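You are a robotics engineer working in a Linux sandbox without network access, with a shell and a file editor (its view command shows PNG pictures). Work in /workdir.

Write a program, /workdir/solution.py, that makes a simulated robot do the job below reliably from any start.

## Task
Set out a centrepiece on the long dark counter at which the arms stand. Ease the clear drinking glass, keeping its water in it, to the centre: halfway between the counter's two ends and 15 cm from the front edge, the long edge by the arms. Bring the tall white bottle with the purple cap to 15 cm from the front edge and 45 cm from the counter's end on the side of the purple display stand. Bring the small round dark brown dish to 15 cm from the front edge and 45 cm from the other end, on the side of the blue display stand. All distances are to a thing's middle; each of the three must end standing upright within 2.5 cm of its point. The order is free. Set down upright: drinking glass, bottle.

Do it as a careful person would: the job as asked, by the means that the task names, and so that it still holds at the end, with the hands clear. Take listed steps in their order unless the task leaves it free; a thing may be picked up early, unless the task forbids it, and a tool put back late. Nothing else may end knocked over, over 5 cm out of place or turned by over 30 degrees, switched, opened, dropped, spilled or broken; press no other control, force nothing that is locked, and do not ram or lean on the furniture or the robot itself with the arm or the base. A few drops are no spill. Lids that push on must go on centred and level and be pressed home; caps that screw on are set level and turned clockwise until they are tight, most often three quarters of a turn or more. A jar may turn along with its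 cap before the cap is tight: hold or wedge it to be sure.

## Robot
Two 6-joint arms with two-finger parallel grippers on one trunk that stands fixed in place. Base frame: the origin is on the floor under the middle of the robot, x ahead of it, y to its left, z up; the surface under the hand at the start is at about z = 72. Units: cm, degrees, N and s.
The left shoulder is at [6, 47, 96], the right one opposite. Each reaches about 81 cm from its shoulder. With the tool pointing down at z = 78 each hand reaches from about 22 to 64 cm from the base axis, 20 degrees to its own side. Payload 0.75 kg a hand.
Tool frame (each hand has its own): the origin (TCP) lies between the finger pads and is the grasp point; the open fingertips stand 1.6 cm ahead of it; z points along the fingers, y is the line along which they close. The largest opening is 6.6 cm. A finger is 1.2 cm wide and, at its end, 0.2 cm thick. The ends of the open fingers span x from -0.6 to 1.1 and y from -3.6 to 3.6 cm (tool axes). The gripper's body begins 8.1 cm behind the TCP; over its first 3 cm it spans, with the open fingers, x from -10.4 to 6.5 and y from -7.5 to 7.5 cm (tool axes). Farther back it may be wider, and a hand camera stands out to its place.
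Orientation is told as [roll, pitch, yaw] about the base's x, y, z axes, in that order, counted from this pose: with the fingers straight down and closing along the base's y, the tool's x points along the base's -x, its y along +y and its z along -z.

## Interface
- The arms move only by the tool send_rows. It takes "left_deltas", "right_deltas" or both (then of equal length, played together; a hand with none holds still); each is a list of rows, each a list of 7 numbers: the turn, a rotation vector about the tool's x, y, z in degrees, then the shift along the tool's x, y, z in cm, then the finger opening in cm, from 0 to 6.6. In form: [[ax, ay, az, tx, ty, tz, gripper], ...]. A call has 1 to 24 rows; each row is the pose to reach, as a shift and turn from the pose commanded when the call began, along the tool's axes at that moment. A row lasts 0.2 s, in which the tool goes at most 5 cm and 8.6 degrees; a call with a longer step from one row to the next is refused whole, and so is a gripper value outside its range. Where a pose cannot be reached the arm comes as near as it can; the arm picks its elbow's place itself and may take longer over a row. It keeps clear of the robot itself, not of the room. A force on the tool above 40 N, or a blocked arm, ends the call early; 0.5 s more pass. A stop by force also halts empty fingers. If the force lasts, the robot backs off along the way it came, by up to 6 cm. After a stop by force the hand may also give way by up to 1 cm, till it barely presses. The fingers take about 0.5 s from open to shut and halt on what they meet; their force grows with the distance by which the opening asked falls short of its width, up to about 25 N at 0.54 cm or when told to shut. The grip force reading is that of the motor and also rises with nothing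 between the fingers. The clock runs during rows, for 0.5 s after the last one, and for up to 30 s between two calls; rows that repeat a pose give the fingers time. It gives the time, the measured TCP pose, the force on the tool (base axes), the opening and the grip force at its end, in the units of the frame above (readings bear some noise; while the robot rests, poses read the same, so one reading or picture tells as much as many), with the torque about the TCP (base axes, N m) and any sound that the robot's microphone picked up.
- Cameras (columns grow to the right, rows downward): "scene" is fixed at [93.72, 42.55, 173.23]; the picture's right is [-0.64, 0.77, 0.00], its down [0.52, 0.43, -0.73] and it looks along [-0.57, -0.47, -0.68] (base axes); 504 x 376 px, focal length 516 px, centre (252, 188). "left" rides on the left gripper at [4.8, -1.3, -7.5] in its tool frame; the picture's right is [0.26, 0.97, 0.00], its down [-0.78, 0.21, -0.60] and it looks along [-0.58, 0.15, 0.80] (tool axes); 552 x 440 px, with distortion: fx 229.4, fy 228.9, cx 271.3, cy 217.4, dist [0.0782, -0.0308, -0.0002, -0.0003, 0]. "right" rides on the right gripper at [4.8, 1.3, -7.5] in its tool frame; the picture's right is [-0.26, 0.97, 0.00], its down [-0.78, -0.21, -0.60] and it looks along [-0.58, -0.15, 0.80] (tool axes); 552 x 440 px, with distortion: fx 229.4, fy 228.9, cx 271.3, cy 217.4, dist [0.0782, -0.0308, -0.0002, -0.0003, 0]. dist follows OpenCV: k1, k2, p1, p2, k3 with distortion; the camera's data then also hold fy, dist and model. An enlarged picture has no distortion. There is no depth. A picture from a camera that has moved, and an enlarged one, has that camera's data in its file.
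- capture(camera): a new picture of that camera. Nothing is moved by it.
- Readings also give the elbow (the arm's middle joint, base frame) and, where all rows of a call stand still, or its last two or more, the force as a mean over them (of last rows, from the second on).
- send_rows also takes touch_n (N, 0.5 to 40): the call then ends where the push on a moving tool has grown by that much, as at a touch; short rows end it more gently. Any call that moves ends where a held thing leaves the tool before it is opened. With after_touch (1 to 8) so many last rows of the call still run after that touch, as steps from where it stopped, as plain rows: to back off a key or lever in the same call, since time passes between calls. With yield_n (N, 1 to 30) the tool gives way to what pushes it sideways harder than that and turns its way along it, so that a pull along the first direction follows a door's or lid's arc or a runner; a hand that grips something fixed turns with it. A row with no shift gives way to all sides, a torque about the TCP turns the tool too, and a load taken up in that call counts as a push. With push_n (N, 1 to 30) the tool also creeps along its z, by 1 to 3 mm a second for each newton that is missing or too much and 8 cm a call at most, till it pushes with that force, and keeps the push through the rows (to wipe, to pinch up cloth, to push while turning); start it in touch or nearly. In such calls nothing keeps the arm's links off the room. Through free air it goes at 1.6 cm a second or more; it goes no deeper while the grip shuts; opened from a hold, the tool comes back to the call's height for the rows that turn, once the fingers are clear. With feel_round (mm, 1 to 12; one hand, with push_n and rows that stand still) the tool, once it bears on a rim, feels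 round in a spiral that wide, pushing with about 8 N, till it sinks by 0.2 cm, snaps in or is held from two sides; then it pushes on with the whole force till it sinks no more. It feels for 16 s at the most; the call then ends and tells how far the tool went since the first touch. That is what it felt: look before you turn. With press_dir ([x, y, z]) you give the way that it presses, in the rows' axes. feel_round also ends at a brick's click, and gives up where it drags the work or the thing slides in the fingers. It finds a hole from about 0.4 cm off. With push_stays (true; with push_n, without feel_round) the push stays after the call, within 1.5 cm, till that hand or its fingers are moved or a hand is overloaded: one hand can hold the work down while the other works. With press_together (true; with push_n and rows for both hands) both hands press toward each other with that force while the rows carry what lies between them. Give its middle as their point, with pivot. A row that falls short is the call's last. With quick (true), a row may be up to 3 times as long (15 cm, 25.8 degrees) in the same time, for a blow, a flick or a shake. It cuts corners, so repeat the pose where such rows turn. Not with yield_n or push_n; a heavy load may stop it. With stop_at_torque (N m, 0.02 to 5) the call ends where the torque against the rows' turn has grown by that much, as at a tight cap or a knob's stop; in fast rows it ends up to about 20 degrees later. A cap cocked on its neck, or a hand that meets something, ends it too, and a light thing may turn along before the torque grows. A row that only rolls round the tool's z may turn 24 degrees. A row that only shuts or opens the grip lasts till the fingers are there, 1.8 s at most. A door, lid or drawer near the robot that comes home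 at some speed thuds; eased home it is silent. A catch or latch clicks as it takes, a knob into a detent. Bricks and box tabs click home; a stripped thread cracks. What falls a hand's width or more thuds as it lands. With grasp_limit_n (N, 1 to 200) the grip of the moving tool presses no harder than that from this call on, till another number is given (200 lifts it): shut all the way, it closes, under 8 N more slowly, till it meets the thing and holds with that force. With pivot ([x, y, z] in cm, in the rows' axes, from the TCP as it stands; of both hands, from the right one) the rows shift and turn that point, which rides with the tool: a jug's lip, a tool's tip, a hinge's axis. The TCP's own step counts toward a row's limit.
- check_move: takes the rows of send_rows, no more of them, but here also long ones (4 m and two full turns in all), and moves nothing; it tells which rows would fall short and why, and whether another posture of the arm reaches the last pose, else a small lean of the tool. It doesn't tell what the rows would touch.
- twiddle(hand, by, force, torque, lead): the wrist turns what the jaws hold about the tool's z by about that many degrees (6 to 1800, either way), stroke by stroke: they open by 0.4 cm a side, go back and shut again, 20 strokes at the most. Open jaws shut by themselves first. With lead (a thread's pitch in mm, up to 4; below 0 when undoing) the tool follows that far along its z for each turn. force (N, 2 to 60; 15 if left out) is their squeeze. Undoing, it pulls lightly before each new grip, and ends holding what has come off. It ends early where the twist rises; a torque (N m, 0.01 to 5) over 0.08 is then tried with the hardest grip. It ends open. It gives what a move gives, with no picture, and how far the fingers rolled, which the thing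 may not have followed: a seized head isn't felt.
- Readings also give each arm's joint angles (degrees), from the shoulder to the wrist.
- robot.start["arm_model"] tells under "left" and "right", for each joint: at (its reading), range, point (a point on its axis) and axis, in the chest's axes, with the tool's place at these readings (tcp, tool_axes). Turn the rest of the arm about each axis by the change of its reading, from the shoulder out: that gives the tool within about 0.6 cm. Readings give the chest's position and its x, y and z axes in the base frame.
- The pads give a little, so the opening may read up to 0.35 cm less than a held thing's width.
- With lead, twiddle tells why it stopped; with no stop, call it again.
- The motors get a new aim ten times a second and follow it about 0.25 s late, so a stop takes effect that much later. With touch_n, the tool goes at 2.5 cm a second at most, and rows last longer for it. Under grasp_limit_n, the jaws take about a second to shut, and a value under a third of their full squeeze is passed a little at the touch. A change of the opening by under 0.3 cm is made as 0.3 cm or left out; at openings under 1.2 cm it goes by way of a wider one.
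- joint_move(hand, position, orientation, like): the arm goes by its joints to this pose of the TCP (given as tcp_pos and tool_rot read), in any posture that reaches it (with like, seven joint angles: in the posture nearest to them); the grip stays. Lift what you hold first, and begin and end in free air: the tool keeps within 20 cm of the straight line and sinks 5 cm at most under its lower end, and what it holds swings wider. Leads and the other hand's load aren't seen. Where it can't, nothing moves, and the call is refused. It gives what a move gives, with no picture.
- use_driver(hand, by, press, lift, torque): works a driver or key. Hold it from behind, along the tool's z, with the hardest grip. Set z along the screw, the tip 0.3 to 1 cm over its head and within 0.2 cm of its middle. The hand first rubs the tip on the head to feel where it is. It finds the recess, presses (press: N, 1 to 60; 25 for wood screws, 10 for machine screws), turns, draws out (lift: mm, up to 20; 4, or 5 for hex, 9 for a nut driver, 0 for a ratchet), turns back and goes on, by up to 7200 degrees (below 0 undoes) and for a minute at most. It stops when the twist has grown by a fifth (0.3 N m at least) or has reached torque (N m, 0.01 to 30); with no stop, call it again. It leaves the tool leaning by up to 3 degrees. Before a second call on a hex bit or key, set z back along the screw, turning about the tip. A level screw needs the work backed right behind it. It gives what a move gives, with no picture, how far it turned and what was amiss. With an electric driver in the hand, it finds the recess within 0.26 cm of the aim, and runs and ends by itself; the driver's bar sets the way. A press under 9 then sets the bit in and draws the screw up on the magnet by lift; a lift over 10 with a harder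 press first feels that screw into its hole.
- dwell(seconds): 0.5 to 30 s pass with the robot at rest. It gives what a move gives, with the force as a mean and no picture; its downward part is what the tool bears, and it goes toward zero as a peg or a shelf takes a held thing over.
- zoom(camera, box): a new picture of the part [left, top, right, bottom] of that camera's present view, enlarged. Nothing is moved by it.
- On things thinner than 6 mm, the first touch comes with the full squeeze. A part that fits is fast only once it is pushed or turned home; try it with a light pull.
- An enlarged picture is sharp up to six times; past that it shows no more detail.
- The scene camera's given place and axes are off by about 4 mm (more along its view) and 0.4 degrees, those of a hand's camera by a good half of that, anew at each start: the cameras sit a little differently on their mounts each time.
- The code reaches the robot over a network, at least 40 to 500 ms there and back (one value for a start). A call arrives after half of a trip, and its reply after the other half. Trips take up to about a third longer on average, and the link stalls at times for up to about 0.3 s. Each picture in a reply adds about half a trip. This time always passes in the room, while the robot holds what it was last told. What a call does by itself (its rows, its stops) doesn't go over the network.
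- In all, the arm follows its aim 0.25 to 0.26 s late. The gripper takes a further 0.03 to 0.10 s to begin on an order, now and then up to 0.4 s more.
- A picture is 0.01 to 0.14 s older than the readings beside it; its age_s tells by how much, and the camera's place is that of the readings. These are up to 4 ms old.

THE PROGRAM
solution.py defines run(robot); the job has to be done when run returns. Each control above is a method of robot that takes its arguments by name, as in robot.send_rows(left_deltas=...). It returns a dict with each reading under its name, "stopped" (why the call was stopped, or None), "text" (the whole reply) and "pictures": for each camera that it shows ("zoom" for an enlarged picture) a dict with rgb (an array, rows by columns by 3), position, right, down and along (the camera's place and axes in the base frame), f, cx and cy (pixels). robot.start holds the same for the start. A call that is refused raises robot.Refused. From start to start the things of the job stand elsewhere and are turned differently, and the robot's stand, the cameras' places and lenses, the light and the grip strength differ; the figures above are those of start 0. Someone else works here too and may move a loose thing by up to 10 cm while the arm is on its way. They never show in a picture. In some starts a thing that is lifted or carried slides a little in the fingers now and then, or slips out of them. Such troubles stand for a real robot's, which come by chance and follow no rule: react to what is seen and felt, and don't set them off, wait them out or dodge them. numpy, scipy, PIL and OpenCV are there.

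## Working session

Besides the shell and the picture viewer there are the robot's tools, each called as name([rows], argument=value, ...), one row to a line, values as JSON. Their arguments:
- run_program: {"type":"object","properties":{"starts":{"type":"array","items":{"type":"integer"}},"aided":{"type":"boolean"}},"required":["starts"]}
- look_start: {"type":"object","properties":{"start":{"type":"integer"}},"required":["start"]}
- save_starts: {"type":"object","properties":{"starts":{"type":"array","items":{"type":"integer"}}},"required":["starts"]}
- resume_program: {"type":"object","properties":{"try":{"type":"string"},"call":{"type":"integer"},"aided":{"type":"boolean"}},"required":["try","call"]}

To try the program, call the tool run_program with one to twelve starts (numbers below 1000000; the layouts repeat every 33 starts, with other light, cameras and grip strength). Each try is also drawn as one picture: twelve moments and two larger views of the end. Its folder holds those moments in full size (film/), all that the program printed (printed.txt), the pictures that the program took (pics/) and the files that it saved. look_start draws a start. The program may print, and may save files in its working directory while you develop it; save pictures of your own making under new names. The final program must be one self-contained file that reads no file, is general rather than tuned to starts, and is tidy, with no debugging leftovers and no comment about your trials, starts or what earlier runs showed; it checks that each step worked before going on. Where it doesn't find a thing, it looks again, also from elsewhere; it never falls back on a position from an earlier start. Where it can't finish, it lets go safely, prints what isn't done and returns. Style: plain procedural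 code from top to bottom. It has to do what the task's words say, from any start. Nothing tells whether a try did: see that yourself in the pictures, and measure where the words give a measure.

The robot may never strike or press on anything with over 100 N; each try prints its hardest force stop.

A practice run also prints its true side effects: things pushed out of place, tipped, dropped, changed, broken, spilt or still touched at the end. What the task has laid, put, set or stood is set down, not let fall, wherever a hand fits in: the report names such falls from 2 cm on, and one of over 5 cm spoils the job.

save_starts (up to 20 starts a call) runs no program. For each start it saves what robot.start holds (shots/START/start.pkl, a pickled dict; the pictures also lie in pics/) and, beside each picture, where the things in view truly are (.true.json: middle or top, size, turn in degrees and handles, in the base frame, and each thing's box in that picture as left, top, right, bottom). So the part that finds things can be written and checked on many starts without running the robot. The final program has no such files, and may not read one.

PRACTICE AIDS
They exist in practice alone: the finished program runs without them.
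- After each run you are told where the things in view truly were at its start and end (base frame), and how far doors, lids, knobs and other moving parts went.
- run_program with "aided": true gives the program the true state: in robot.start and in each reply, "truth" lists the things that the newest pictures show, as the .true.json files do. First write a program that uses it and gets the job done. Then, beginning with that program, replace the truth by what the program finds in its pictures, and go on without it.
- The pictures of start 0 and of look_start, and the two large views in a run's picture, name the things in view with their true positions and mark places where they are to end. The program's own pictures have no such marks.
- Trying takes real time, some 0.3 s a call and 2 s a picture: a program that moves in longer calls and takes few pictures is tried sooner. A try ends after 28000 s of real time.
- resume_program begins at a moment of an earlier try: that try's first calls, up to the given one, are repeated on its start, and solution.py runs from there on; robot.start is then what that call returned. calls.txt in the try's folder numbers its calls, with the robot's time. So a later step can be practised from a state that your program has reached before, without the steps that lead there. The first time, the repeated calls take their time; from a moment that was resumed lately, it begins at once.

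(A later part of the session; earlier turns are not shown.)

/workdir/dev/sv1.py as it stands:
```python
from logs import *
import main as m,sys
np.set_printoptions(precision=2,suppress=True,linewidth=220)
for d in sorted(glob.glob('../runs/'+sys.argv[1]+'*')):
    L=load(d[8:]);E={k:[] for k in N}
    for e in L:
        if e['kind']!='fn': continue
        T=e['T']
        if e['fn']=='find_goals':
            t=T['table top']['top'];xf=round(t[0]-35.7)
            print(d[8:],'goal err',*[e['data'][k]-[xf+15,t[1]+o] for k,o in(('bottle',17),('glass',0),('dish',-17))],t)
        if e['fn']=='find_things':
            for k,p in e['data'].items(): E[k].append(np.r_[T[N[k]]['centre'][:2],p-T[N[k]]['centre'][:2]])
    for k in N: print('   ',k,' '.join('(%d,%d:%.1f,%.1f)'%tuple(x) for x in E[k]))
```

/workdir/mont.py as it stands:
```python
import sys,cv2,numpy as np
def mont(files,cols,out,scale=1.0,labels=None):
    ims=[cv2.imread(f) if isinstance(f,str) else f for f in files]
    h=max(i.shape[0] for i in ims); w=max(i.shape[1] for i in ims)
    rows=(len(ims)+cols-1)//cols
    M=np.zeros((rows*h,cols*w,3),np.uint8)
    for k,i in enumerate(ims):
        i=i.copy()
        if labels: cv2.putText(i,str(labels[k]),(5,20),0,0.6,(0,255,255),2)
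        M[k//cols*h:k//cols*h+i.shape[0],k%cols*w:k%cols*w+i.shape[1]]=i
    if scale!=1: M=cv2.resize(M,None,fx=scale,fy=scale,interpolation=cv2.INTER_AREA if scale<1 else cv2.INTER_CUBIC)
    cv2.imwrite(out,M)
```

run_program(starts=[67,69,70,71,72,73,76,78,81,82,83,85], aided=true)

```text
start 67: the program ran to its end; ended at 261 s after 264 calls; force stops 0; side effects: none; picture: runs/009_start67/film.png
truly, at the start (base frame, cm): drinking glass middle [54.3, -33.1, 78.2], turned -77.0 degrees; table top top [59.7, -10.0, 72.0], turned -90.0 degrees; lotion bottle middle [50.5, 17.1, 84.4], turned -11.0 degrees; small dish middle [32.7, -21.2, 73.6], turned 87.0 degrees; bottle cap middle [50.5, 17.1, 96.3], turned -11.0 degrees; sponge middle [53.0, -57.0, 73.6]
truly, at the end (base frame, cm): drinking glass middle [39.3, -8.9, 78.2], turned -54.0 degrees; table top top [59.7, -10.0, 72.0], turned -90.0 degrees; lotion bottle middle [38.6, 7.5, 84.4], turned -24.0 degrees; small dish middle [39.8, -27.5, 73.6], turned 101.0 degrees; bottle cap middle [38.6, 7.5, 96.3], turned -24.0 degrees
truly, parts that move: barcode scanner trigger turns from 0 (shut) to 12 (open) degrees: -0 at the start, -0 to -0 on the way, -0 at the end; ink pad lid turns from 0 (shut) to 178 (open) degrees: 178 at the start, 178 to 178 on the way, 178 at the end; back half of the business basics paperback turns from 0 (shut) to 178 (open) degrees: -0 at the start, -0 to -0 on the way, -0 at the end; back half of the hundred years paperback turns from 0 (shut) to 178 (open) degrees: -0 at the start, -0 to -0 on the way, -0 at the end; back half of the writing handbook hardback turns from 0 (shut) to 178 (open) degrees: -0 at the start, -0 to -0 on the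 way, -0 at the end; front half of the school diaries paperback turns from 0 (shut) to 178 (open) degrees: -0 at the start, -0 to -0 on the way, -0 at the end; back half of the highland journeys paperback turns from 0 (shut) to 178 (open) degrees: -0 at the start, -0 to -0 on the way, -0 at the end; back half of the world letters paperback turns from 0 (shut) to 178 (open) degrees: -0 at the start, -0 to -0 on the way, -0 at the end
The fingers did not get round the dish; looking again.
Done: the bottle is 0.8 cm from its point.
Done: the glass is 1.2 cm from its point.
Done: the dish is 0.5 cm from its point.

start 69: the program ran to its end; ended at 231 s after 247 calls; force stops 0; side effects: none; picture: runs/009_start69/film.png
truly, at the start (base frame, cm): drinking glass middle [33.9, -39.7, 78.2], turned -106.0 degrees; table top top [59.7, 0.0, 72.0], turned -90.0 degrees; lotion bottle middle [32.1, 32.9, 84.4], turned 157.0 degrees; small dish middle [29.6, -18.9, 73.6], turned -134.0 degrees; bottle cap middle [32.1, 32.9, 96.3], turned 157.0 degrees; sponge middle [53.0, -47.0, 73.6]; barcode scanner middle [57.5, -57.5, 81.6], turned -90.0 degrees
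truly, at the end (base frame, cm): drinking glass middle [39.6, -0.6, 78.2], turned -64.0 degrees; table top top [59.7, 0.0, 72.0], turned -90.0 degrees; lotion bottle middle [39.6, 16.7, 84.4], turned 134.0 degrees; small dish middle [39.6, -17.5, 73.6], turned -128.0 degrees; bottle cap middle [39.6, 16.7, 96.3], turned 134.0 degrees; barcode scanner trigger middle [54.1, -57.5, 84.5], turned to -0.0 degrees (shut 0.0, open 12.0); barcode scanner middle [57.5, -57.5, 81.6], turned -90.0 degrees
truly, parts that move: barcode scanner trigger turns from 0 (shut) to 12 (open) degrees: -0 at the start, -0 to -0 on the way, -0 at the end; ink pad lid turns from 0 (shut) to 178 (open) degrees: 178 at the start, 178 to 178 on the way, 178 at the end; back half of the hundred years paperback turns from 0 (shut) to 178 (open) degrees: -0 at the start, -0 to -0 on the way, -0 at the end; back half of the business basics paperback turns from 0 (shut) to 178 (open) degrees: -0 at the start, -0 to -0 on the way, -0 at the end; front half of the school diaries paperback turns from 0 (shut) to 178 (open) degrees: -0 at the start, -0 to -0 on the way, -0 at the end; back half of the highland journeys paperback turns from 0 (shut) to 178 (open) degrees: -0 at the start, -0 to -0 on the way, -0 at the end; back half of the world letters paperback turns from 0 (shut) to 178 (open) degrees: -0 at the start, -0 to -0 on the way, -0 at the end
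Done: the bottle is 0.1 cm from its point.
Done: the glass is 0.4 cm from its point.
Done: the dish is 0.4 cm from its point.

start 70: the program ran to its end; ended at 198 s after 249 calls; force stops 0; side effects: none; picture: runs/009_start70/film.png
truly, at the start (base frame, cm): drinking glass middle [40.5, -61.7, 78.2], turned -87.0 degrees; table top top [59.8, -10.0, 72.0], turned -90.0 degrees; lotion bottle middle [29.5, 16.9, 84.4], turned -39.0 degrees; small dish middle [35.3, -24.6, 73.6], turned -122.0 degrees; bottle cap middle [29.5, 16.9, 96.3], turned -39.0 degrees; barcode scanner trigger middle [54.1, -67.5, 84.5], turned to -0.0 degrees (shut 0.0, open 12.0); barcode scanner middle [57.5, -67.5, 81.6], turned -90.0 degrees; sponge middle [53.0, -57.0, 73.6]; slip pad middle [54.8, 30.0, 72.4], turned 2.0 degrees
truly, at the end (base frame, cm): drinking glass middle [39.6, -8.4, 78.2], turned -23.0 degrees; table top top [59.8, -10.0, 72.0], turned -90.0 degrees; lotion bottle middle [39.1, 8.1, 84.4], turned -38.0 degrees; small dish middle [38.6, -26.4, 73.6], turned -129.0 degrees; bottle cap middle [39.1, 8.1, 96.3], turned -38.0 degrees
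truly, parts that move: barcode scanner trigger turns from 0 (shut) to 12 (open) degrees: -0 at the start, -0 to -0 on the way, -0 at the end; ink pad lid turns from 0 (shut) to 178 (open) degrees: 178 at the start, 178 to 178 on the way, 178 at the end; back half of the hundred years paperback turns from 0 (shut) to 178 (open) degrees: -0 at the start, -0 to -0 on the way, -0 at the end; back half of the business basics paperback turns from 0 (shut) to 178 (open) degrees: -0 at the start, -0 to -0 on the way, -0 at the end; front half of the school diaries paperback turns from 0 (shut) to 178 (open) degrees: -0 at the start, -0 to -0 on the way, -0 at the end; back half of the writing handbook hardback turns from 0 (shut) to 178 (open) degrees: -0 at the start, -0 to -0 on the way, -0 at the end; back half of the highland journeys paperback turns from 0 (shut) to 178 (open) degrees: -0 at the start, -0 to -0 on the way, -0 at the end; back half of the world letters paperback turns from 0 (shut) to 178 (open) degrees: -0 at the start, -0 to -0 on the way, -0 at the end
Done: the bottle is 0.7 cm from its point.
Done: the glass is 1.4 cm from its point.
Done: the dish is 0.9 cm from its point.

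start 71: the program ran to its end; ended at 277 s after 295 calls; force stops 0; side effects: none; picture: runs/009_start71/film.png
truly, at the start (base frame, cm): drinking glass middle [48.8, -39.9, 78.2], turned -80.0 degrees; table top top [54.8, -5.0, 72.0], turned -90.0 degrees; lotion bottle middle [38.6, 32.5, 84.4], turned 9.0 degrees; small dish middle [41.1, -18.2, 73.6], turned 171.0 degrees; bottle cap middle [38.6, 32.5, 96.3], turned 9.0 degrees; sponge middle [48.0, -52.0, 73.6]; barcode scanner trigger middle [49.1, -62.5, 84.5], turned to -0.0 degrees (shut 0.0, open 12.0); barcode scanner middle [52.5, -62.5, 81.6], turned -90.0 degrees; back half of the hundred years paperback middle [74.9, -16.3, 75.3], turned to -0.0 degrees (shut 0.0, open 178.0); back half of the business basics paperback middle [76.7, -16.5, 77.7], turned to -0.0 degrees (shut 0.0, open 178.0); business basics paperback middle [76.8, -16.6, 76.5], turned -80.0 degrees; hundred years paperback middle [74.9, -16.3, 74.0], turned -120.0 degrees; front half of the school diaries paperback middle [77.1, -11.8, 73.0], turned to -0.0 degrees (shut 0.0, open 178.0); slip pad middle [49.8, 35.0, 72.4], turned 2.0 degrees
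truly, at the end (base frame, cm): drinking glass middle [34.4, -4.5, 78.2], turned -46.0 degrees; table top top [54.8, -5.0, 72.0], turned -90.0 degrees; lotion bottle middle [33.9, 12.6, 84.4], turned -16.0 degrees; small dish middle [34.2, -21.4, 73.6], turned -176.0 degrees; bottle cap middle [33.9, 12.6, 96.3], turned -16.0 degrees; barcode scanner trigger middle [49.1, -62.5, 84.5], turned to -0.0 degrees (shut 0.0, open 12.0); barcode scanner middle [52.5, -62.5, 81.6], turned -90.0 degrees
truly, parts that move: barcode scanner trigger turns from 0 (shut) to 12 (open) degrees: -0 at the start, -0 to -0 on the way, -0 at the end; back half of the hundred years paperback turns from 0 (shut) to 178 (open) degrees: -0 at the start, -0 to -0 on the way, -0 at the end; back half of the business basics paperback turns from 0 (shut) to 178 (open) degrees: -0 at the start, -0 to -0 on the way, -0 at the end; front half of the school diaries paperback turns from 0 (shut) to 178 (open) degrees: -0 at the start, -0 to -0 on the way, -0 at the end; ink pad lid turns from 0 (shut) to 178 (open) degrees: 178 at the start, 178 to 178 on the way, 178 at the end; back half of the highland journeys paperback turns from 0 (shut) to 178 (open) degrees: -0 at the start, -0 to -0 on the way, -0 at the end; back half of the writing handbook hardback turns from 0 (shut) to 178 (open) degrees: -0 at the start, -0 to -0 on the way, -0 at the end; back half of the world letters paperback turns from 0 (shut) to 178 (open) degrees: -0 at the start, -0 to -0 on the way, -0 at the end
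The hold gave way on the bottle; looking again.
Done: the bottle is 0.7 cm from its point.
Done: the glass is 0.6 cm from its point.
Done: the dish is 0.5 cm from its point.

start 72: the program ran to its end; ended at 234 s after 283 calls; force stops 0; side effects: none; picture: runs/009_start72/film.png
truly, at the start (base frame, cm): drinking glass middle [46.8, -32.5, 78.2], turned -54.0 degrees; table top top [59.7, -5.0, 72.0], turned -90.0 degrees; lotion bottle middle [34.2, 13.7, 84.4], turned -26.0 degrees; small dish middle [36.3, -18.5, 73.6], turned 11.0 degrees; bottle cap middle [34.2, 13.7, 96.3], turned -26.0 degrees
truly, at the end (base frame, cm): drinking glass middle [39.1, -4.7, 78.2], turned -6.0 degrees; table top top [59.7, -5.0, 72.0], turned -90.0 degrees; lotion bottle middle [38.4, 12.6, 84.4], turned -23.0 degrees; small dish middle [39.4, -22.5, 73.6], turned 23.0 degrees; bottle cap middle [38.4, 12.6, 96.3], turned -23.0 degrees; barcode scanner trigger middle [54.1, -62.5, 84.5], turned to -0.0 degrees (shut 0.0, open 12.0)
truly, parts that move: barcode scanner trigger turns from 0 (shut) to 12 (open) degrees: -0 at the start, -0 to -0 on the way, -0 at the end; ink pad lid turns from 0 (shut) to 178 (open) degrees: 178 at the start, 178 to 178 on the way, 178 at the end; back half of the hundred years paperback turns from 0 (shut) to 178 (open) degrees: -0 at the start, -0 to -0 on the way, -0 at the end; back half of the business basics paperback turns from 0 (shut) to 178 (open) degrees: -0 at the start, -0 to -0 on the way, -0 at the end; back half of the writing handbook hardback turns from 0 (shut) to 178 (open) degrees: -0 at the start, -0 to -0 on the way, -0 at the end; back half of the highland journeys paperback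 turns from 0 (shut) to 178 (open) degrees: -0 at the start, -0 to -0 on the way, -0 at the end; front half of the old prose paperback turns from 0 (shut) to 178 (open) degrees: -0 at the start, -0 to -0 on the way, -0 at the end; front half of the school diaries paperback turns from 0 (shut) to 178 (open) degrees: -0 at the start, -0 to -0 on the way, -0 at the end
Done: the bottle is 0.7 cm from its point.
Done: the glass is 0.1 cm from its point.
Done: the dish is 0.7 cm from its point.

start 73: the program ran to its end; ended at 253 s after 304 calls; force stops 0; side effects: none; picture: runs/009_start73/film.png
truly, at the start (base frame, cm): drinking glass middle [40.8, -48.3, 78.2], turned 167.0 degrees; table top top [64.7, 0.0, 72.0], turned -90.0 degrees; lotion bottle middle [51.3, 24.2, 84.4], turned -169.0 degrees; small dish middle [36.0, -34.3, 73.6], turned 63.0 degrees; bottle cap middle [51.3, 24.2, 96.3], turned -169.0 degrees; sponge middle [58.0, -47.0, 73.6]; barcode scanner trigger middle [59.1, -57.5, 84.5], turned to -0.0 degrees (shut 0.0, open 12.0); barcode scanner middle [62.5, -57.5, 81.6], turned -90.0 degrees
truly, at the end (base frame, cm): drinking glass middle [43.9, 1.4, 78.2], turned -145.0 degrees; table top top [64.7, 0.0, 72.0], turned -90.0 degrees; lotion bottle middle [44.3, 16.5, 84.4], turned 178.0 degrees; small dish middle [44.1, -16.8, 73.6], turned 91.0 degrees; bottle cap middle [44.3, 16.5, 96.3], turned 178.0 degrees
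truly, parts that move: barcode scanner trigger turns from 0 (shut) to 12 (open) degrees: -0 at the start, -0 to -0 on the way, -0 at the end; back half of the hundred years paperback turns from 0 (shut) to 178 (open) degrees: -0 at the start, -0 to -0 on the way, -0 at the end; back half of the business basics paperback turns from 0 (shut) to 178 (open) degrees: -0 at the start, -0 to -0 on the way, -0 at the end; front half of the school diaries paperback turns from 0 (shut) to 178 (open) degrees: -0 at the start, -0 to -0 on the way, -0 at the end; back half of the highland journeys paperback turns from 0 (shut) to 178 (open) degrees: -0 at the start, -0 to -0 on the way, -0 at the end; back half of the world letters paperback turns from 0 (shut) to 178 (open) degrees: -0 at the start, -0 to -0 on the way, -0 at the end; ink pad lid turns from 0 (shut) to 178 (open) degrees: 178 at the start, 178 to 178 on the way, 178 at the end; front half of the home almanac paperback turns from 0 (shut) to 178 (open) degrees: -0 at the start, -0 to -0 on the way, -0 at the end
The hold gave way on the glass; looking again.
Done: the bottle is 1.4 cm from its point.
Done: the glass is 1.0 cm from its point.
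Done: the dish is 0.2 cm from its point.

start 76: the program ran to its end; ended at 264 s after 238 calls; force stops 0; side effects: none; picture: runs/009_start76/film.png
truly, at the start (base frame, cm): drinking glass middle [34.5, -43.1, 78.2], turned -4.0 degrees; lotion bottle middle [45.4, 13.7, 84.4], turned 132.0 degrees; small dish middle [38.9, -22.6, 73.6], turned 35.0 degrees; bottle cap middle [45.4, 13.7, 96.3], turned 132.0 degrees; sponge middle [58.0, -57.0, 73.6]; barcode scanner middle [62.5, -67.5, 81.6], turned -90.0 degrees
truly, at the end (base frame, cm): drinking glass middle [45.5, -9.7, 78.2], turned 36.0 degrees; lotion bottle middle [43.6, 7.4, 84.4], turned 126.0 degrees; small dish middle [45.1, -27.3, 73.6], turned 46.0 degrees
truly, parts that move: barcode scanner trigger turns from 0 (shut) to 12 (open) degrees: -0 at the start, -0 to -0 on the way, -0 at the end; back half of the hundred years paperback turns from 0 (shut) to 178 (open) degrees: -0 at the start, -0 to -0 on the way, -0 at the end; back half of the business basics paperback turns from 0 (shut) to 178 (open) degrees: -0 at the start, -0 to -0 on the way, -0 at the end; back half of the writing handbook hardback turns from 0 (shut) to 178 (open) degrees: -0 at the start, -0 to -0 on the way, -0 at the end; back half of the highland journeys paperback turns from 0 (shut) to 178 (open) degrees: -0 at the start, -0 to -0 on the way, -0 at the end; back half of the world letters paperback turns from 0 (shut) to 178 (open) degrees: -0 at the start, -0 to -0 on the way, -0 at the end; front half of the school diaries paperback turns from 0 (shut) to 178 (open) degrees: -0 at the start, -0 to -0 on the way, -0 at the end
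Done: the bottle is 0.9 cm from its point.
Done: the glass is 1.2 cm from its point.
Done: the dish is 0.6 cm from its point.

start 78: the program ran to its end; ended at 199 s after 246 calls; force stops 0; side effects: none; picture: runs/009_start78/film.png
truly, at the start (base frame, cm): drinking glass middle [30.5, -58.7, 78.2], turned -178.0 degrees; table top top [59.7, -10.0, 72.0], turned -90.0 degrees; lotion bottle middle [40.6, 14.7, 84.4], turned 109.0 degrees; small dish middle [31.8, -30.7, 73.6], turned 108.0 degrees; bottle cap middle [40.6, 14.7, 96.3], turned 109.0 degrees; sponge middle [53.0, -57.0, 73.6]; barcode scanner middle [57.5, -67.5, 81.6], turned -90.0 degrees
truly, at the end (base frame, cm): drinking glass middle [39.6, -9.1, 78.2], turned -105.0 degrees; table top top [59.7, -10.0, 72.0], turned -90.0 degrees; lotion bottle middle [38.9, 7.2, 84.4], turned 102.0 degrees; small dish middle [39.1, -27.3, 73.6], turned 117.0 degrees; bottle cap middle [38.9, 7.2, 96.4], turned 102.0 degrees
truly, parts that move: barcode scanner trigger turns from 0 (shut) to 12 (open) degrees: -0 at the start, -0 to -0 on the way, -0 at the end; ink pad lid turns from 0 (shut) to 178 (open) degrees: 178 at the start, 178 to 178 on the way, 178 at the end; back half of the hundred years paperback turns from 0 (shut) to 178 (open) degrees: -0 at the start, -0 to -0 on the way, -0 at the end; back half of the business basics paperback turns from 0 (shut) to 178 (open) degrees: -0 at the start, -0 to -0 on the way, -0 at the end; back half of the highland journeys paperback turns from 0 (shut) to 178 (open) degrees: -0 at the start, -0 to -0 on the way, -0 at the end; front half of the school diaries paperback turns from 0 (shut) to 178 (open) degrees: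 -0 at the start, -0 to -0 on the way, -0 at the end
Done: the bottle is 0.5 cm from its point.
Done: the glass is 1.3 cm from its point.
Done: the dish is 0.1 cm from its point.

start 81: the program ran to its end; ended at 302 s after 234 calls; force stops 0; side effects: none; picture: runs/009_start81/film.png
truly, at the start (base frame, cm): drinking glass middle [45.2, -43.1, 78.2], turned 70.0 degrees; table top top [59.7, -10.0, 72.0], turned -90.0 degrees; lotion bottle middle [31.9, 11.0, 84.4], turned 163.0 degrees; small dish middle [42.9, -30.4, 73.6], turned 7.0 degrees; bottle cap middle [31.9, 11.0, 96.3], turned 163.0 degrees; barcode scanner middle [57.5, -67.5, 81.6], turned -90.0 degrees; sponge middle [53.0, -57.0, 73.6]
truly, at the end (base frame, cm): drinking glass middle [39.5, -9.6, 78.2], turned 126.0 degrees; table top top [59.7, -10.0, 72.0], turned -90.0 degrees; lotion bottle middle [39.0, 6.3, 84.4], turned 167.0 degrees; small dish middle [39.3, -27.2, 73.6], turned -3.0 degrees
truly, parts that move: barcode scanner trigger turns from 0 (shut) to 12 (open) degrees: -0 at the start, -0 to -0 on the way, -0 at the end; ink pad lid turns from 0 (shut) to 178 (open) degrees: 178 at the start, 178 to 178 on the way, 178 at the end; back half of the hundred years paperback turns from 0 (shut) to 178 (open) degrees: -0 at the start, -0 to -0 on the way, -0 at the end; back half of the business basics paperback turns from 0 (shut) to 178 (open) degrees: -0 at the start, -0 to -0 on the way, -0 at the end; front half of the school diaries paperback turns from 0 (shut) to 178 (open) degrees: -0 at the start, -0 to -0 on the way, -0 at the end; back half of the writing handbook hardback turns from 0 (shut) to 178 (open) degrees: -0 at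 the start, -0 to -0 on the way, -0 at the end; back half of the highland journeys paperback turns from 0 (shut) to 178 (open) degrees: -0 at the start, -0 to -0 on the way, -0 at the end; back half of the world letters paperback turns from 0 (shut) to 178 (open) degrees: -0 at the start, -0 to -0 on the way, -0 at the end
Done: the bottle is 1.2 cm from its point.
Done: the glass is 0.7 cm from its point.
Done: the dish is 0.5 cm from its point.

start 82: the program ran to its end; ended at 210 s after 234 calls; force stops 0; side effects: none; picture: runs/009_start82/film.png
truly, at the start (base frame, cm): drinking glass middle [51.8, -23.2, 78.2], turned -114.0 degrees; table top top [59.7, 0.0, 72.0], turned -90.0 degrees; lotion bottle middle [41.0, 35.2, 84.4], turned -102.0 degrees; small dish middle [31.3, -17.1, 73.6], turned -60.0 degrees; bottle cap middle [41.0, 35.2, 96.3], turned -102.0 degrees; barcode scanner middle [57.5, -57.5, 81.6], turned -90.0 degrees
truly, at the end (base frame, cm): drinking glass middle [40.0, 0.6, 78.2], turned -94.0 degrees; table top top [59.7, 0.0, 72.0], turned -90.0 degrees; lotion bottle middle [39.2, 16.4, 84.4], turned -125.0 degrees; small dish middle [39.7, -17.4, 73.6], turned -52.0 degrees; bottle cap middle [39.2, 16.4, 96.3], turned -125.0 degrees; barcode scanner trigger middle [54.1, -57.5, 84.5], turned to -0.0 degrees (shut 0.0, open 12.0); barcode scanner middle [57.5, -57.5, 81.6], turned -90.0 degrees
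truly, parts that move: barcode scanner trigger turns from 0 (shut) to 12 (open) degrees: -0 at the start, -0 to -0 on the way, -0 at the end; ink pad lid turns from 0 (shut) to 178 (open) degrees: 178 at the start, 178 to 178 on the way, 178 at the end; back half of the hundred years paperback turns from 0 (shut) to 178 (open) degrees: -0 at the start, -0 to -0 on the way, -0 at the end; back half of the business basics paperback turns from 0 (shut) to 178 (open) degrees: -0 at the start, -0 to -0 on the way, -0 at the end; front half of the school diaries paperback turns from 0 (shut) to 178 (open) degrees: -0 at the start, -0 to -0 on the way, -0 at the end; back half of the writing handbook hardback turns from 0 (shut) to 178 (open) degrees: -0 at the start, -0 to -0 on the way, -0 at the end; back half of the highland journeys paperback turns from 0 (shut) to 178 (open) degrees: -0 at the start, -0 to -0 on the way, -0 at the end
The hold gave way on the bottle; looking again.
Done: the bottle is 0.7 cm from its point.
Done: the glass is 0.7 cm from its point.
Done: the dish is 0.6 cm from its point.

start 83: the program ran to its end; ended at 247 s after 302 calls; force stops 0; side effects: none; picture: runs/009_start83/film.png
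truly, at the start (base frame, cm): drinking glass middle [42.2, -43.1, 78.2], turned 95.0 degrees; table top top [59.7, 0.0, 72.0], turned -90.0 degrees; lotion bottle middle [49.9, 25.7, 84.4], turned -18.0 degrees; small dish middle [33.0, -11.1, 73.6], turned -51.0 degrees; bottle cap middle [49.9, 25.7, 96.3], turned -18.0 degrees; barcode scanner trigger middle [54.1, -57.5, 84.5], turned to -0.0 degrees (shut 0.0, open 12.0); sponge middle [53.0, -47.0, 73.6]; barcode scanner middle [57.5, -57.5, 81.6], turned -90.0 degrees
truly, at the end (base frame, cm): drinking glass middle [39.3, -1.0, 78.2], turned 148.0 degrees; table top top [59.7, 0.0, 72.0], turned -90.0 degrees; lotion bottle middle [39.7, 17.7, 84.4], turned -34.0 degrees; small dish middle [38.7, -16.7, 73.6], turned -60.0 degrees; bottle cap middle [39.7, 17.7, 96.3], turned -34.0 degrees; barcode scanner trigger middle [54.1, -57.5, 84.5], turned to -0.0 degrees (shut 0.0, open 12.0); barcode scanner middle [57.5, -57.5, 81.6], turned -90.0 degrees
truly, parts that move: barcode scanner trigger turns from 0 (shut) to 12 (open) degrees: -0 at the start, -0 to -0 on the way, -0 at the end; ink pad lid turns from 0 (shut) to 178 (open) degrees: 178 at the start, 178 to 178 on the way, 178 at the end; back half of the hundred years paperback turns from 0 (shut) to 178 (open) degrees: -0 at the start, -0 to -0 on the way, -0 at the end; back half of the business basics paperback turns from 0 (shut) to 178 (open) degrees: -0 at the start, -0 to -0 on the way, -0 at the end; front half of the school diaries paperback turns from 0 (shut) to 178 (open) degrees: -0 at the start, -0 to -0 on the way, -0 at the end; back half of the writing handbook hardback turns from 0 (shut) to 178 (open) degrees: -0 at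 the start, -0 to -0 on the way, -0 at the end; back half of the highland journeys paperback turns from 0 (shut) to 178 (open) degrees: -0 at the start, -0 to -0 on the way, -0 at the end; back half of the world letters paperback turns from 0 (shut) to 178 (open) degrees: -0 at the start, -0 to -0 on the way, -0 at the end
Done: the bottle is 0.6 cm from its point.
Done: the glass is 1.3 cm from its point.
Done: the dish is 0.6 cm from its point.

start 85: the program ran to its end; ended at 284 s after 278 calls; force stops 0; side effects: none; picture: runs/009_start85/film.png
truly, at the start (base frame, cm): drinking glass middle [36.9, -45.2, 78.2], turned -135.0 degrees; table top top [59.8, -10.0, 72.0], turned -90.0 degrees; lotion bottle middle [29.6, 5.8, 84.4], turned 140.0 degrees; small dish middle [35.2, -25.8, 73.6], turned 82.0 degrees; bottle cap middle [29.6, 5.8, 96.3], turned 140.0 degrees; sponge middle [53.0, -57.0, 73.6]; barcode scanner trigger middle [54.1, -67.5, 84.5], turned to -0.0 degrees (shut 0.0, open 12.0); barcode scanner middle [57.5, -67.5, 81.6], turned -90.0 degrees; slip pad middle [54.8, 30.0, 72.4], turned 2.0 degrees
truly, at the end (base frame, cm): drinking glass middle [39.7, -9.6, 78.2], turned -81.0 degrees; table top top [59.8, -10.0, 72.0], turned -90.0 degrees; lotion bottle middle [39.5, 8.0, 84.4], turned 148.0 degrees; small dish middle [39.6, -27.2, 73.6], turned 105.0 degrees; bottle cap middle [39.5, 8.0, 96.3], turned 148.0 degrees
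truly, parts that move: barcode scanner trigger turns from 0 (shut) to 12 (open) degrees: -0 at the start, -0 to -0 on the way, -0 at the end; ink pad lid turns from 0 (shut) to 178 (open) degrees: 178 at the start, 178 to 178 on the way, 178 at the end; back half of the hundred years paperback turns from 0 (shut) to 178 (open) degrees: -0 at the start, -0 to -0 on the way, -0 at the end; back half of the business basics paperback turns from 0 (shut) to 178 (open) degrees: -0 at the start, -0 to -0 on the way, -0 at the end; front half of the school diaries paperback turns from 0 (shut) to 178 (open) degrees: -0 at the start, -0 to -0 on the way, -0 at the end; back half of the writing handbook hardback turns from 0 (shut) to 178 (open) degrees: -0 at the start, -0 to -0 on the way, -0 at the end; back half of the highland journeys paperback turns from 0 (shut) to 178 (open) degrees: -0 at the start, -0 to -0 on the way, -0 at the end; back half of the world letters paperback turns from 0 (shut) to 178 (open) degrees: -0 at the start, -0 to -0 on the way, -0 at the end
The fingers did not get round the dish; looking again.
Done: the bottle is 0.7 cm from its point.
Done: the glass is 0.7 cm from its point.
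Done: the dish is 0.2 cm from its point.
```

```bash
cd /workdir/dev; python summ.py 009; python sv1.py 009 | grep goal; python fd2.py 009 glass | cut -c1-250
```

```text
009_start67 b [-0.4  0.5] g [0.3 1.1] d [ 0.8 -0.5] |dish r+1 t8 s-30/0 LOST@45 |glass r+1 t12 s0/0 |dish r-1 t8 s0/0 |bottle l+1 t25 s0/0
009_start69 b [ 0.6 -0.3] g [ 0.6 -0.6] d [ 0.6 -0.5] |glass r-1 t12 s-10/-10 |dish r-1 t8 s0/0 |bottle l+1 t25 s20/10
009_start70 b [0.1 1.1] g [0.6 1.6] d [-0.4  0.6] |glass r+1 t12 s0/0 |dish r-1 t8 s-10/-10 |bottle l+1 t25 s0/0
009_start71 b [-0.1  0.6] g [0.4 0.5] d [0.2 0.6] |dish r-1 t8 s-10/-10 |glass r+1 t12 s0/0 |bottle l+1 t25 s0/0 SLIP@200 |bottle l-1 t25 s0/0
009_start72 b [-0.6  0.6] g [0.1 0.3] d [ 0.4 -0.5] |glass r-1 t12 s0/0 |dish r-1 t8 s-20/-10 |glass r-1 t18 s0/0 |bottle l+1 t25 s0/0
009_start73 b [ 0.3 -0.5] g [-0.1  1.4] d [0.1 0.2] |glass r+1 t18 s10/20 SLIP@63 |glass r-1 t18 s-10/-20 |bottle l+1 t25 s0/0 |dish r-1 t8 s0/0
009_start76 b [-0.4  0.4] g [1.5 0.3] d [ 1.1 -0.3] |glass r-1 t12 s0/0 |bottle l+1 t25 s0/0 |dish r-1 t8 s-30/-10
009_start78 b [-0.1  0.2] g [0.6 0.9] d [ 0.1 -0.3] |glass r+1 t12 s0/0 |bottle l+1 t25 s0/0 |dish r-1 t8 s0/0
009_start81 b [ 0.  -0.7] g [0.5 0.4] d [ 0.3 -0.2] |dish r+1 t8 s0/0 |glass r-1 t12 s0/0 |bottle l+1 t25 s0/0
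009_start82 b [ 0.2 -0.6] g [1.  0.6] d [ 0.7 -0.4] |glass r+1 t12 s10/10 |bottle l+1 t25 s0/0 SLIP@146 |dish r-1 t8 s-10/-10
009_start83 b [0.7 0.7] g [ 0.3 -1. ] d [-0.3  0.3] |dish r-1 t8 s0/0 |glass r+1 t12 s10/10 |glass l+1 t12 s10/20 |bottle l+1 t25 s0/0
009_start85 b [0.5 1. ] g [0.7 0.4] d [ 0.6 -0.2] |glass r-1 t12 s0/0 |dish r-1 t8 s-10/-10 LOST@130 |bottle l+1 t25 s0/0 |dish r-1 t8 s0/0
009_start67 goal err [0.2  0.42] [ 0.26 -0.02] [ 0.32 -0.45] [59.7, -10.0, 72.0]
009_start69 goal err [-0.03  0.19] [ 0.   -0.09] [ 0.04 -0.38] [59.7, 0.0, 72.0]
009_start70 goal err [-0.02  0.66] [0.05 0.52] [0.11 0.38] [59.8, -10.0, 72.0]
009_start71 goal err [0.25 0.22] [ 0.35 -0.05] [ 0.45 -0.32] [54.8, -5.0, 72.0]
009_start72 goal err [0.61 0.51] [ 0.44 -0.05] [ 0.26 -0.61] [59.7, -5.0, 72.0]
009_start73 goal err [-0.25  0.7 ] [-0.14  0.2 ] [-0.03 -0.29] [64.7, 0.0, 72.0]
009_start76 goal err [-0.29 -0.07] [-0.02 -0.04] [ 0.26 -0.  ] [64.7, -10.0, 72.0]
009_start78 goal err [0.37 0.37] [ 0.24 -0.06] [ 0.11 -0.5 ] [59.7, -10.0, 72.0]
009_start81 goal err [-0.07  0.34] [0.02 0.19] [0.11 0.05] [59.7, -10.0, 72.0]
009_start82 goal err [0.4  0.11] [ 0.38 -0.08] [ 0.35 -0.27] [59.7, 0.0, 72.0]
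009_start83 goal err [0.22 0.21] [0.1  0.06] [-0.01 -0.09] [59.7, 0.0, 72.0]
009_start85 goal err [0.2  0.48] [0.23 0.16] [ 0.27 -0.16] [59.8, -10.0, 72.0]
67@37 g [ 54. -33.] 0.28/0.15 e [-0.3 -0.3] avg [-0.4 -0.3] 0:25[-1.3  1.3] 1:32[-0.3 -0.5] 5:30[-0.9 -0.5] 7:48[-0.5 -0.3] 10:44[-0.1 -0.3]
67@143 g [39. -9.] 0.30/0.14 e [-0.1 -0.1] avg [-0.  -0.2] 0:33[-0.3  0.1] 1:56[ 0.3 -0.3] 2:47[-0.5  1.1] 3:37[-0.3 -1.5] 10:41[ 0.1 -0.5]
67@264 g [39. -9.] 0.29/0.12 e [-0.1  0.1] avg [ 0.  -0.1] 0:27[-0.1  0.5] 1:58[ 0.3 -0.3] 2:47[-0.7  1.3] 3:38[-0.3 -1.1] 10:42[ 0.3 -0.1]
69@39 g [ 34. -40.] 0.54/0.13 e [0.1 0. ] avg [ 0.2 -0.1] 3:78[0.3 0. ] 5:79[0.1 0. ] 9:80[ 0.1 -0.4] 10:44[0.3 0.4]
69@122 g [40. -1.] 0.32/0.13 e [-0.2  0.3] avg [-0.2  0.3] 0:38[-0.4  0.1] 1:48[0.  0.7] 2:41[-0.8  0.5] 3:36[-0.4 -0.1] 10:45[0.4 0.1]
69@183 g [40. -1.] 0.33/0.14 e [-0.2  0.3] avg [-0.2  0.3] 0:43[-0.4  0.1] 1:47[0.  0.5] 2:46[-1.   0.7] 3:35[ 0.2 -0.1] 10:43[0.4 0.1]
69@247 g [40. -1.] 0.34/0.13 e [-0.2  0.3] avg [-0.2  0.2] 0:44[-0.4 -0.1] 1:48[-0.4  0.5] 2:44[-0.8  0.5] 3:42[ 0.2 -0.1] 10:47[0.4 0.1]
70@39 g [ 40. -62.] 0.30/0.07 e [0.1 0.3] avg [0.3 0.2] 3:36[-0.5  0.9] 5:39[-0.3  0.9] 7:49[0.3 0.3] 9:44[0.1 0.5] 10:47[ 0.9 -0.7]
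70@130 g [40. -8.] 0.30/0.07 e [-0.2  0.2] avg [-0.1  0.3] 0:39[0. 0.] 1:62[-0.2  0.4] 2:46[-0.4  1. ] 3:30[-0.8 -0.2] 10:38[ 0.8 -0.4]
70@249 g [40. -8.] 0.31/0.06 e [-0.2  0.4] avg [-0.2  0.5] 0:39[0. 0.] 1:63[-0.4  0.6] 2:52[0. 1.] 3:33[-1.4  0.4] 10:42[ 0.8 -0.4]
71@39 g [ 49. -40.] 0.24/0.16 e [-0.3 -0.4] avg [-0.1 -0.4] 1:46[ 0.3 -0. ] 3:27[ 0.1 -0.6] 5:14[-0.3 -0.2] 7:23[-0.9 -0.6] 9:32[-0.3 -0.8] 10:31[-0.5 -0.4]
71@179 g [34. -4.] 0.29/0.09 e [ 0.1 -0.2] avg [ 0.3 -0.3] 0:34[-0.1 -0. ] 1:59[ 0.7 -0.4] 2:30[-0.1  0.6] 3:30[ 0.7 -0.6] 10:45[-0.3 -0.2]
71@295 g [34. -4.] 0.29/0.08 e [ 0.1 -0.2] avg [ 0.4 -0.1] 0:37[-0.1 -0. ] 1:60[ 0.7 -0.4] 2:25[-0.5  1.8] 3:31[ 0.7 -0.8] 10:45[-0.1  0.2]
72@38 g [ 47. -32.] 0.26/0.14 e [-0.3 -0.9] avg [-0.2 -0.7] 0:23[0.1 1.1] 1:33[-0.1 -1.1] 3:37[-0.1 -1.5] 5:26[-0.5 -0.9] 7:50[-0.1 -0.3] 10:42[-0.1 -0.3]
72@113 g [40. -4.] 0.26/0.14 e [ 0.4 -0.4] avg [ 0.5 -0.2] 0:44[ 0.8 -0. ] 1:43[ 0.4 -0.8] 2:42[0.6 0.8] 3:28[-0.  -1.2] 10:39[0.6 0.2]
73@39 g [ 41. -48.] 0.43/0.11 e [ 0.1 -0.5] avg [ 0.2 -0.4] 3:63[ 0.5 -0.7] 5:43[-0.1 -0.9] 7:76[ 0.1 -0.3] 9:59[ 0.1 -0.3] 10:31[2.1 1.3]
73@177 g [44.  1.] 0.26/0.13 e [ 0.2 -0.2] avg [ 0.5 -0.1] 0:44[-0.2  0.2] 1:49[ 0.4 -0.6] 2:31[-0.4  0.2] 3:45[ 0.2 -1.2] 10:48[1.8 0.6]
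73@304 g [44.  1.] 0.26/0.14 e [-0.  -0.2] avg [ 0.3 -0.1] 0:52[-0.2 -0.2] 1:47[ 0.4 -0.4] 2:40[-0.6  0. ] 3:42[-0. -1.] 10:45[1.8 0.6]
76@38 g [ 34. -43.] 0.50/0.10 e [ 0.5 -0. ] avg [0.5 0.1] 3:76[0.5 0.2] 5:63[0.7 0.2] 9:76[ 0.3 -0.2] 10:52[0.7 0.6]
76@121 g [ 46. -10.] 0.27/0.11 e [-0.5  0.2] avg [-0.4  0.4] 0:31[-1.3 -0. ] 1:50[0.1 0.8] 2:47[-1.5  0.6] 3:34[-0.3 -0. ] 10:39[ 0.1 -0. ]
78@38 g [ 30. -59.] 0.28/0.14 e [ 0.2 -0.1] avg [ 0.1 -0.3] 5:34[-0.2 -0.9] 9:58[ 0.  -0.5] 10:53[0.8 1.1]
78@129 g [40. -9.] 0.35/0.13 e [0.3 0.1] avg [ 0.3 -0.1] 0:36[0.1 0.3] 1:71[ 0.5 -0.3] 2:45[-0.3  0.7] 3:37[-0.5 -0.3] 10:46[0.7 0.1]
81@38 g [ 45. -43.] 0.32/0.16 e [-0.4  0.1] avg [-0.3  0.1] 1:33[-0.2  0.3] 3:33[-0.6  0.3] 5:28[-0.4  0.1] 7:66[-0.  -0.1] 9:38[-0.6  0.3]
81@176 g [ 40. -10.] 0.34/0.11 e [-0.5  0.4] avg [-0.4  0.4] 0:30[-0.3  0.8] 1:68[-0.3  0.2] 2:41[-0.7  1. ] 3:44[-0.5  0.2] 10:37[-0.3  0. ]
82@38 g [ 52. -23.] 0.21/0.11 e [-0.6 -0. ] avg [-0.7  0.4] 0:22[-0.6  1. ] 1:33[-1.  -0.2] 3:7[-1.  2.] 5:35[-0.2 -1. ] 7:44[-0.4 -0.6] 10:54[-0.8  1.6]
82@109 g [40.  1.] 0.23/0.14 e [-0.2 -0.4] avg [-0.3  0.1] 0:41[-0.   0.2] 1:49[ 0.2 -0.4] 2:33[-0.4  0.6] 3:44[-0.2 -1.2] 10:42[-1.2  2. ]
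82@175 g [40.  1.] 0.22/0.13 e [-0.  -0.4] avg [-0.2 -0.1] 0:35[-0. -0.] 1:56[ 0.2 -0.6] 2:30[-0.6  0.6] 3:41[ 0.2 -1.4] 10:42[-1.2  2. ]
82@234 g [40.  1.] 0.22/0.13 e [-0.  -0.4] avg [-0.2 -0. ] 0:41[-0. -0.] 1:47[ 0.2 -0.4] 2:29[-0.4  0.8] 3:50[-0.  -1.4] 10:43[-1.2  2. ]
83@37 g [ 42. -43.] 0.37/0.10 e [-0.3  0.1] avg [-0.1  0. ] 3:39[-0.1 -0.3] 5:34[ 0.1 -0.3] 7:72[0.1 0.1] 9:51[-0.7  0.5] 10:45[-0.1 -0.3]
83@183 g [39.  2.] 0.31/0.15 e [ 0.  -0.2] avg [-0.  -0.5] 0:46[ 0.2 -0.6] 1:42[ 0. -1.] 2:39[-0.2 -0. ] 3:33[-0.2 -0.4] 10:31[-0.4  0.2]
83@302 g [39. -1.] 0.32/0.16 e [-0.2 -0.2] avg [-0.  -0.3] 0:43[ 0.  -0.6] 1:49[ 0.2 -0.2] 2:41[0.  0.2] 3:37[-0.2 -0.2] 10:32[-1.  -0.4]
85@39 g [ 37. -45.] 0.46/0.09 e [ 0.1 -0.2] avg [ 0.1 -0.2] 3:70[ 0.1 -0.2] 5:49[ 0.1 -0.2] 7:71[ 0.3 -0.2] 9:77[-0.1 -0.2] 10:20[0.9 0.4]
85@122 g [ 40. -10.] 0.32/0.11 e [-0.1  0.4] avg [0.1 0.2] 0:39[-0.1  0.6] 1:64[0.1 0.2] 2:39[0.1 1.2] 3:39[-0.1 -0.4] 10:35[0.3 0.4]
85@155 g [ 40. -10.] 0.32/0.11 e [0.1 0.4] avg [0.1 0.3] 0:38[-0.1  0.4] 1:64[0.1 0.2] 2:43[0.3 1.2] 3:39[-0.1 -0.2] 10:34[0.3 0.4]
85@215 g [ 40. -10.] 0.36/0.11 e [-0.1  0.4] avg [-0.   0.3] 0:42[-0.1  0.6] 1:72[ 0.1 -0. ] 2:53[-0.3  1.4] 3:38[-0.5 -0.2] 10:36[0.3 0.4]
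85@278 g [ 40. -10.] 0.32/0.10 e [-0.1  0.4] avg [0.  0.3] 0:39[0.1 1. ] 1:63[0.1 0.2] 2:42[-0.3  1.4] 3:46[-0.1 -0.6] 10:35[0.3 0.4]
```

```bash
cd /workdir/dev; python ih3.py 009 | grep False | cut -c1-400
```

```text
start71 200 bottle 1 25 False 67/0/g-0.03[z0.4 t0] 82/-3/g-0.03[z1.6 t2] 51/-19/g0.08[z2.0 t1]
start73 63 glass 1 18 False 85/1/g0.00[z0.4 t2] 87/-2/g0.00[z2.0 t2] 71/-4/g0.00[z3.2 t3] 67/-16/g-0.02[z1.5 t3]
start82 146 bottle 1 25 False 78/2/g0.00[z0.4 t2] 86/-1/g0.00[z1.9 t1] 72/-1/g0.00[z2.4 t1] 59/0/g0.00[z2.4 t1] 53/0/g0.00[z1.9 t1] 52/0/g0.00[z2.0 t1] 45/0/g0.00[z2.0 t1] 45/0/g0.00[z2.0 t1] 43/-1/g0.00[z2.1 t1] 46/0/g0.00[z1.7 t2] 39/20/g0.00[z0.5 t1]
```

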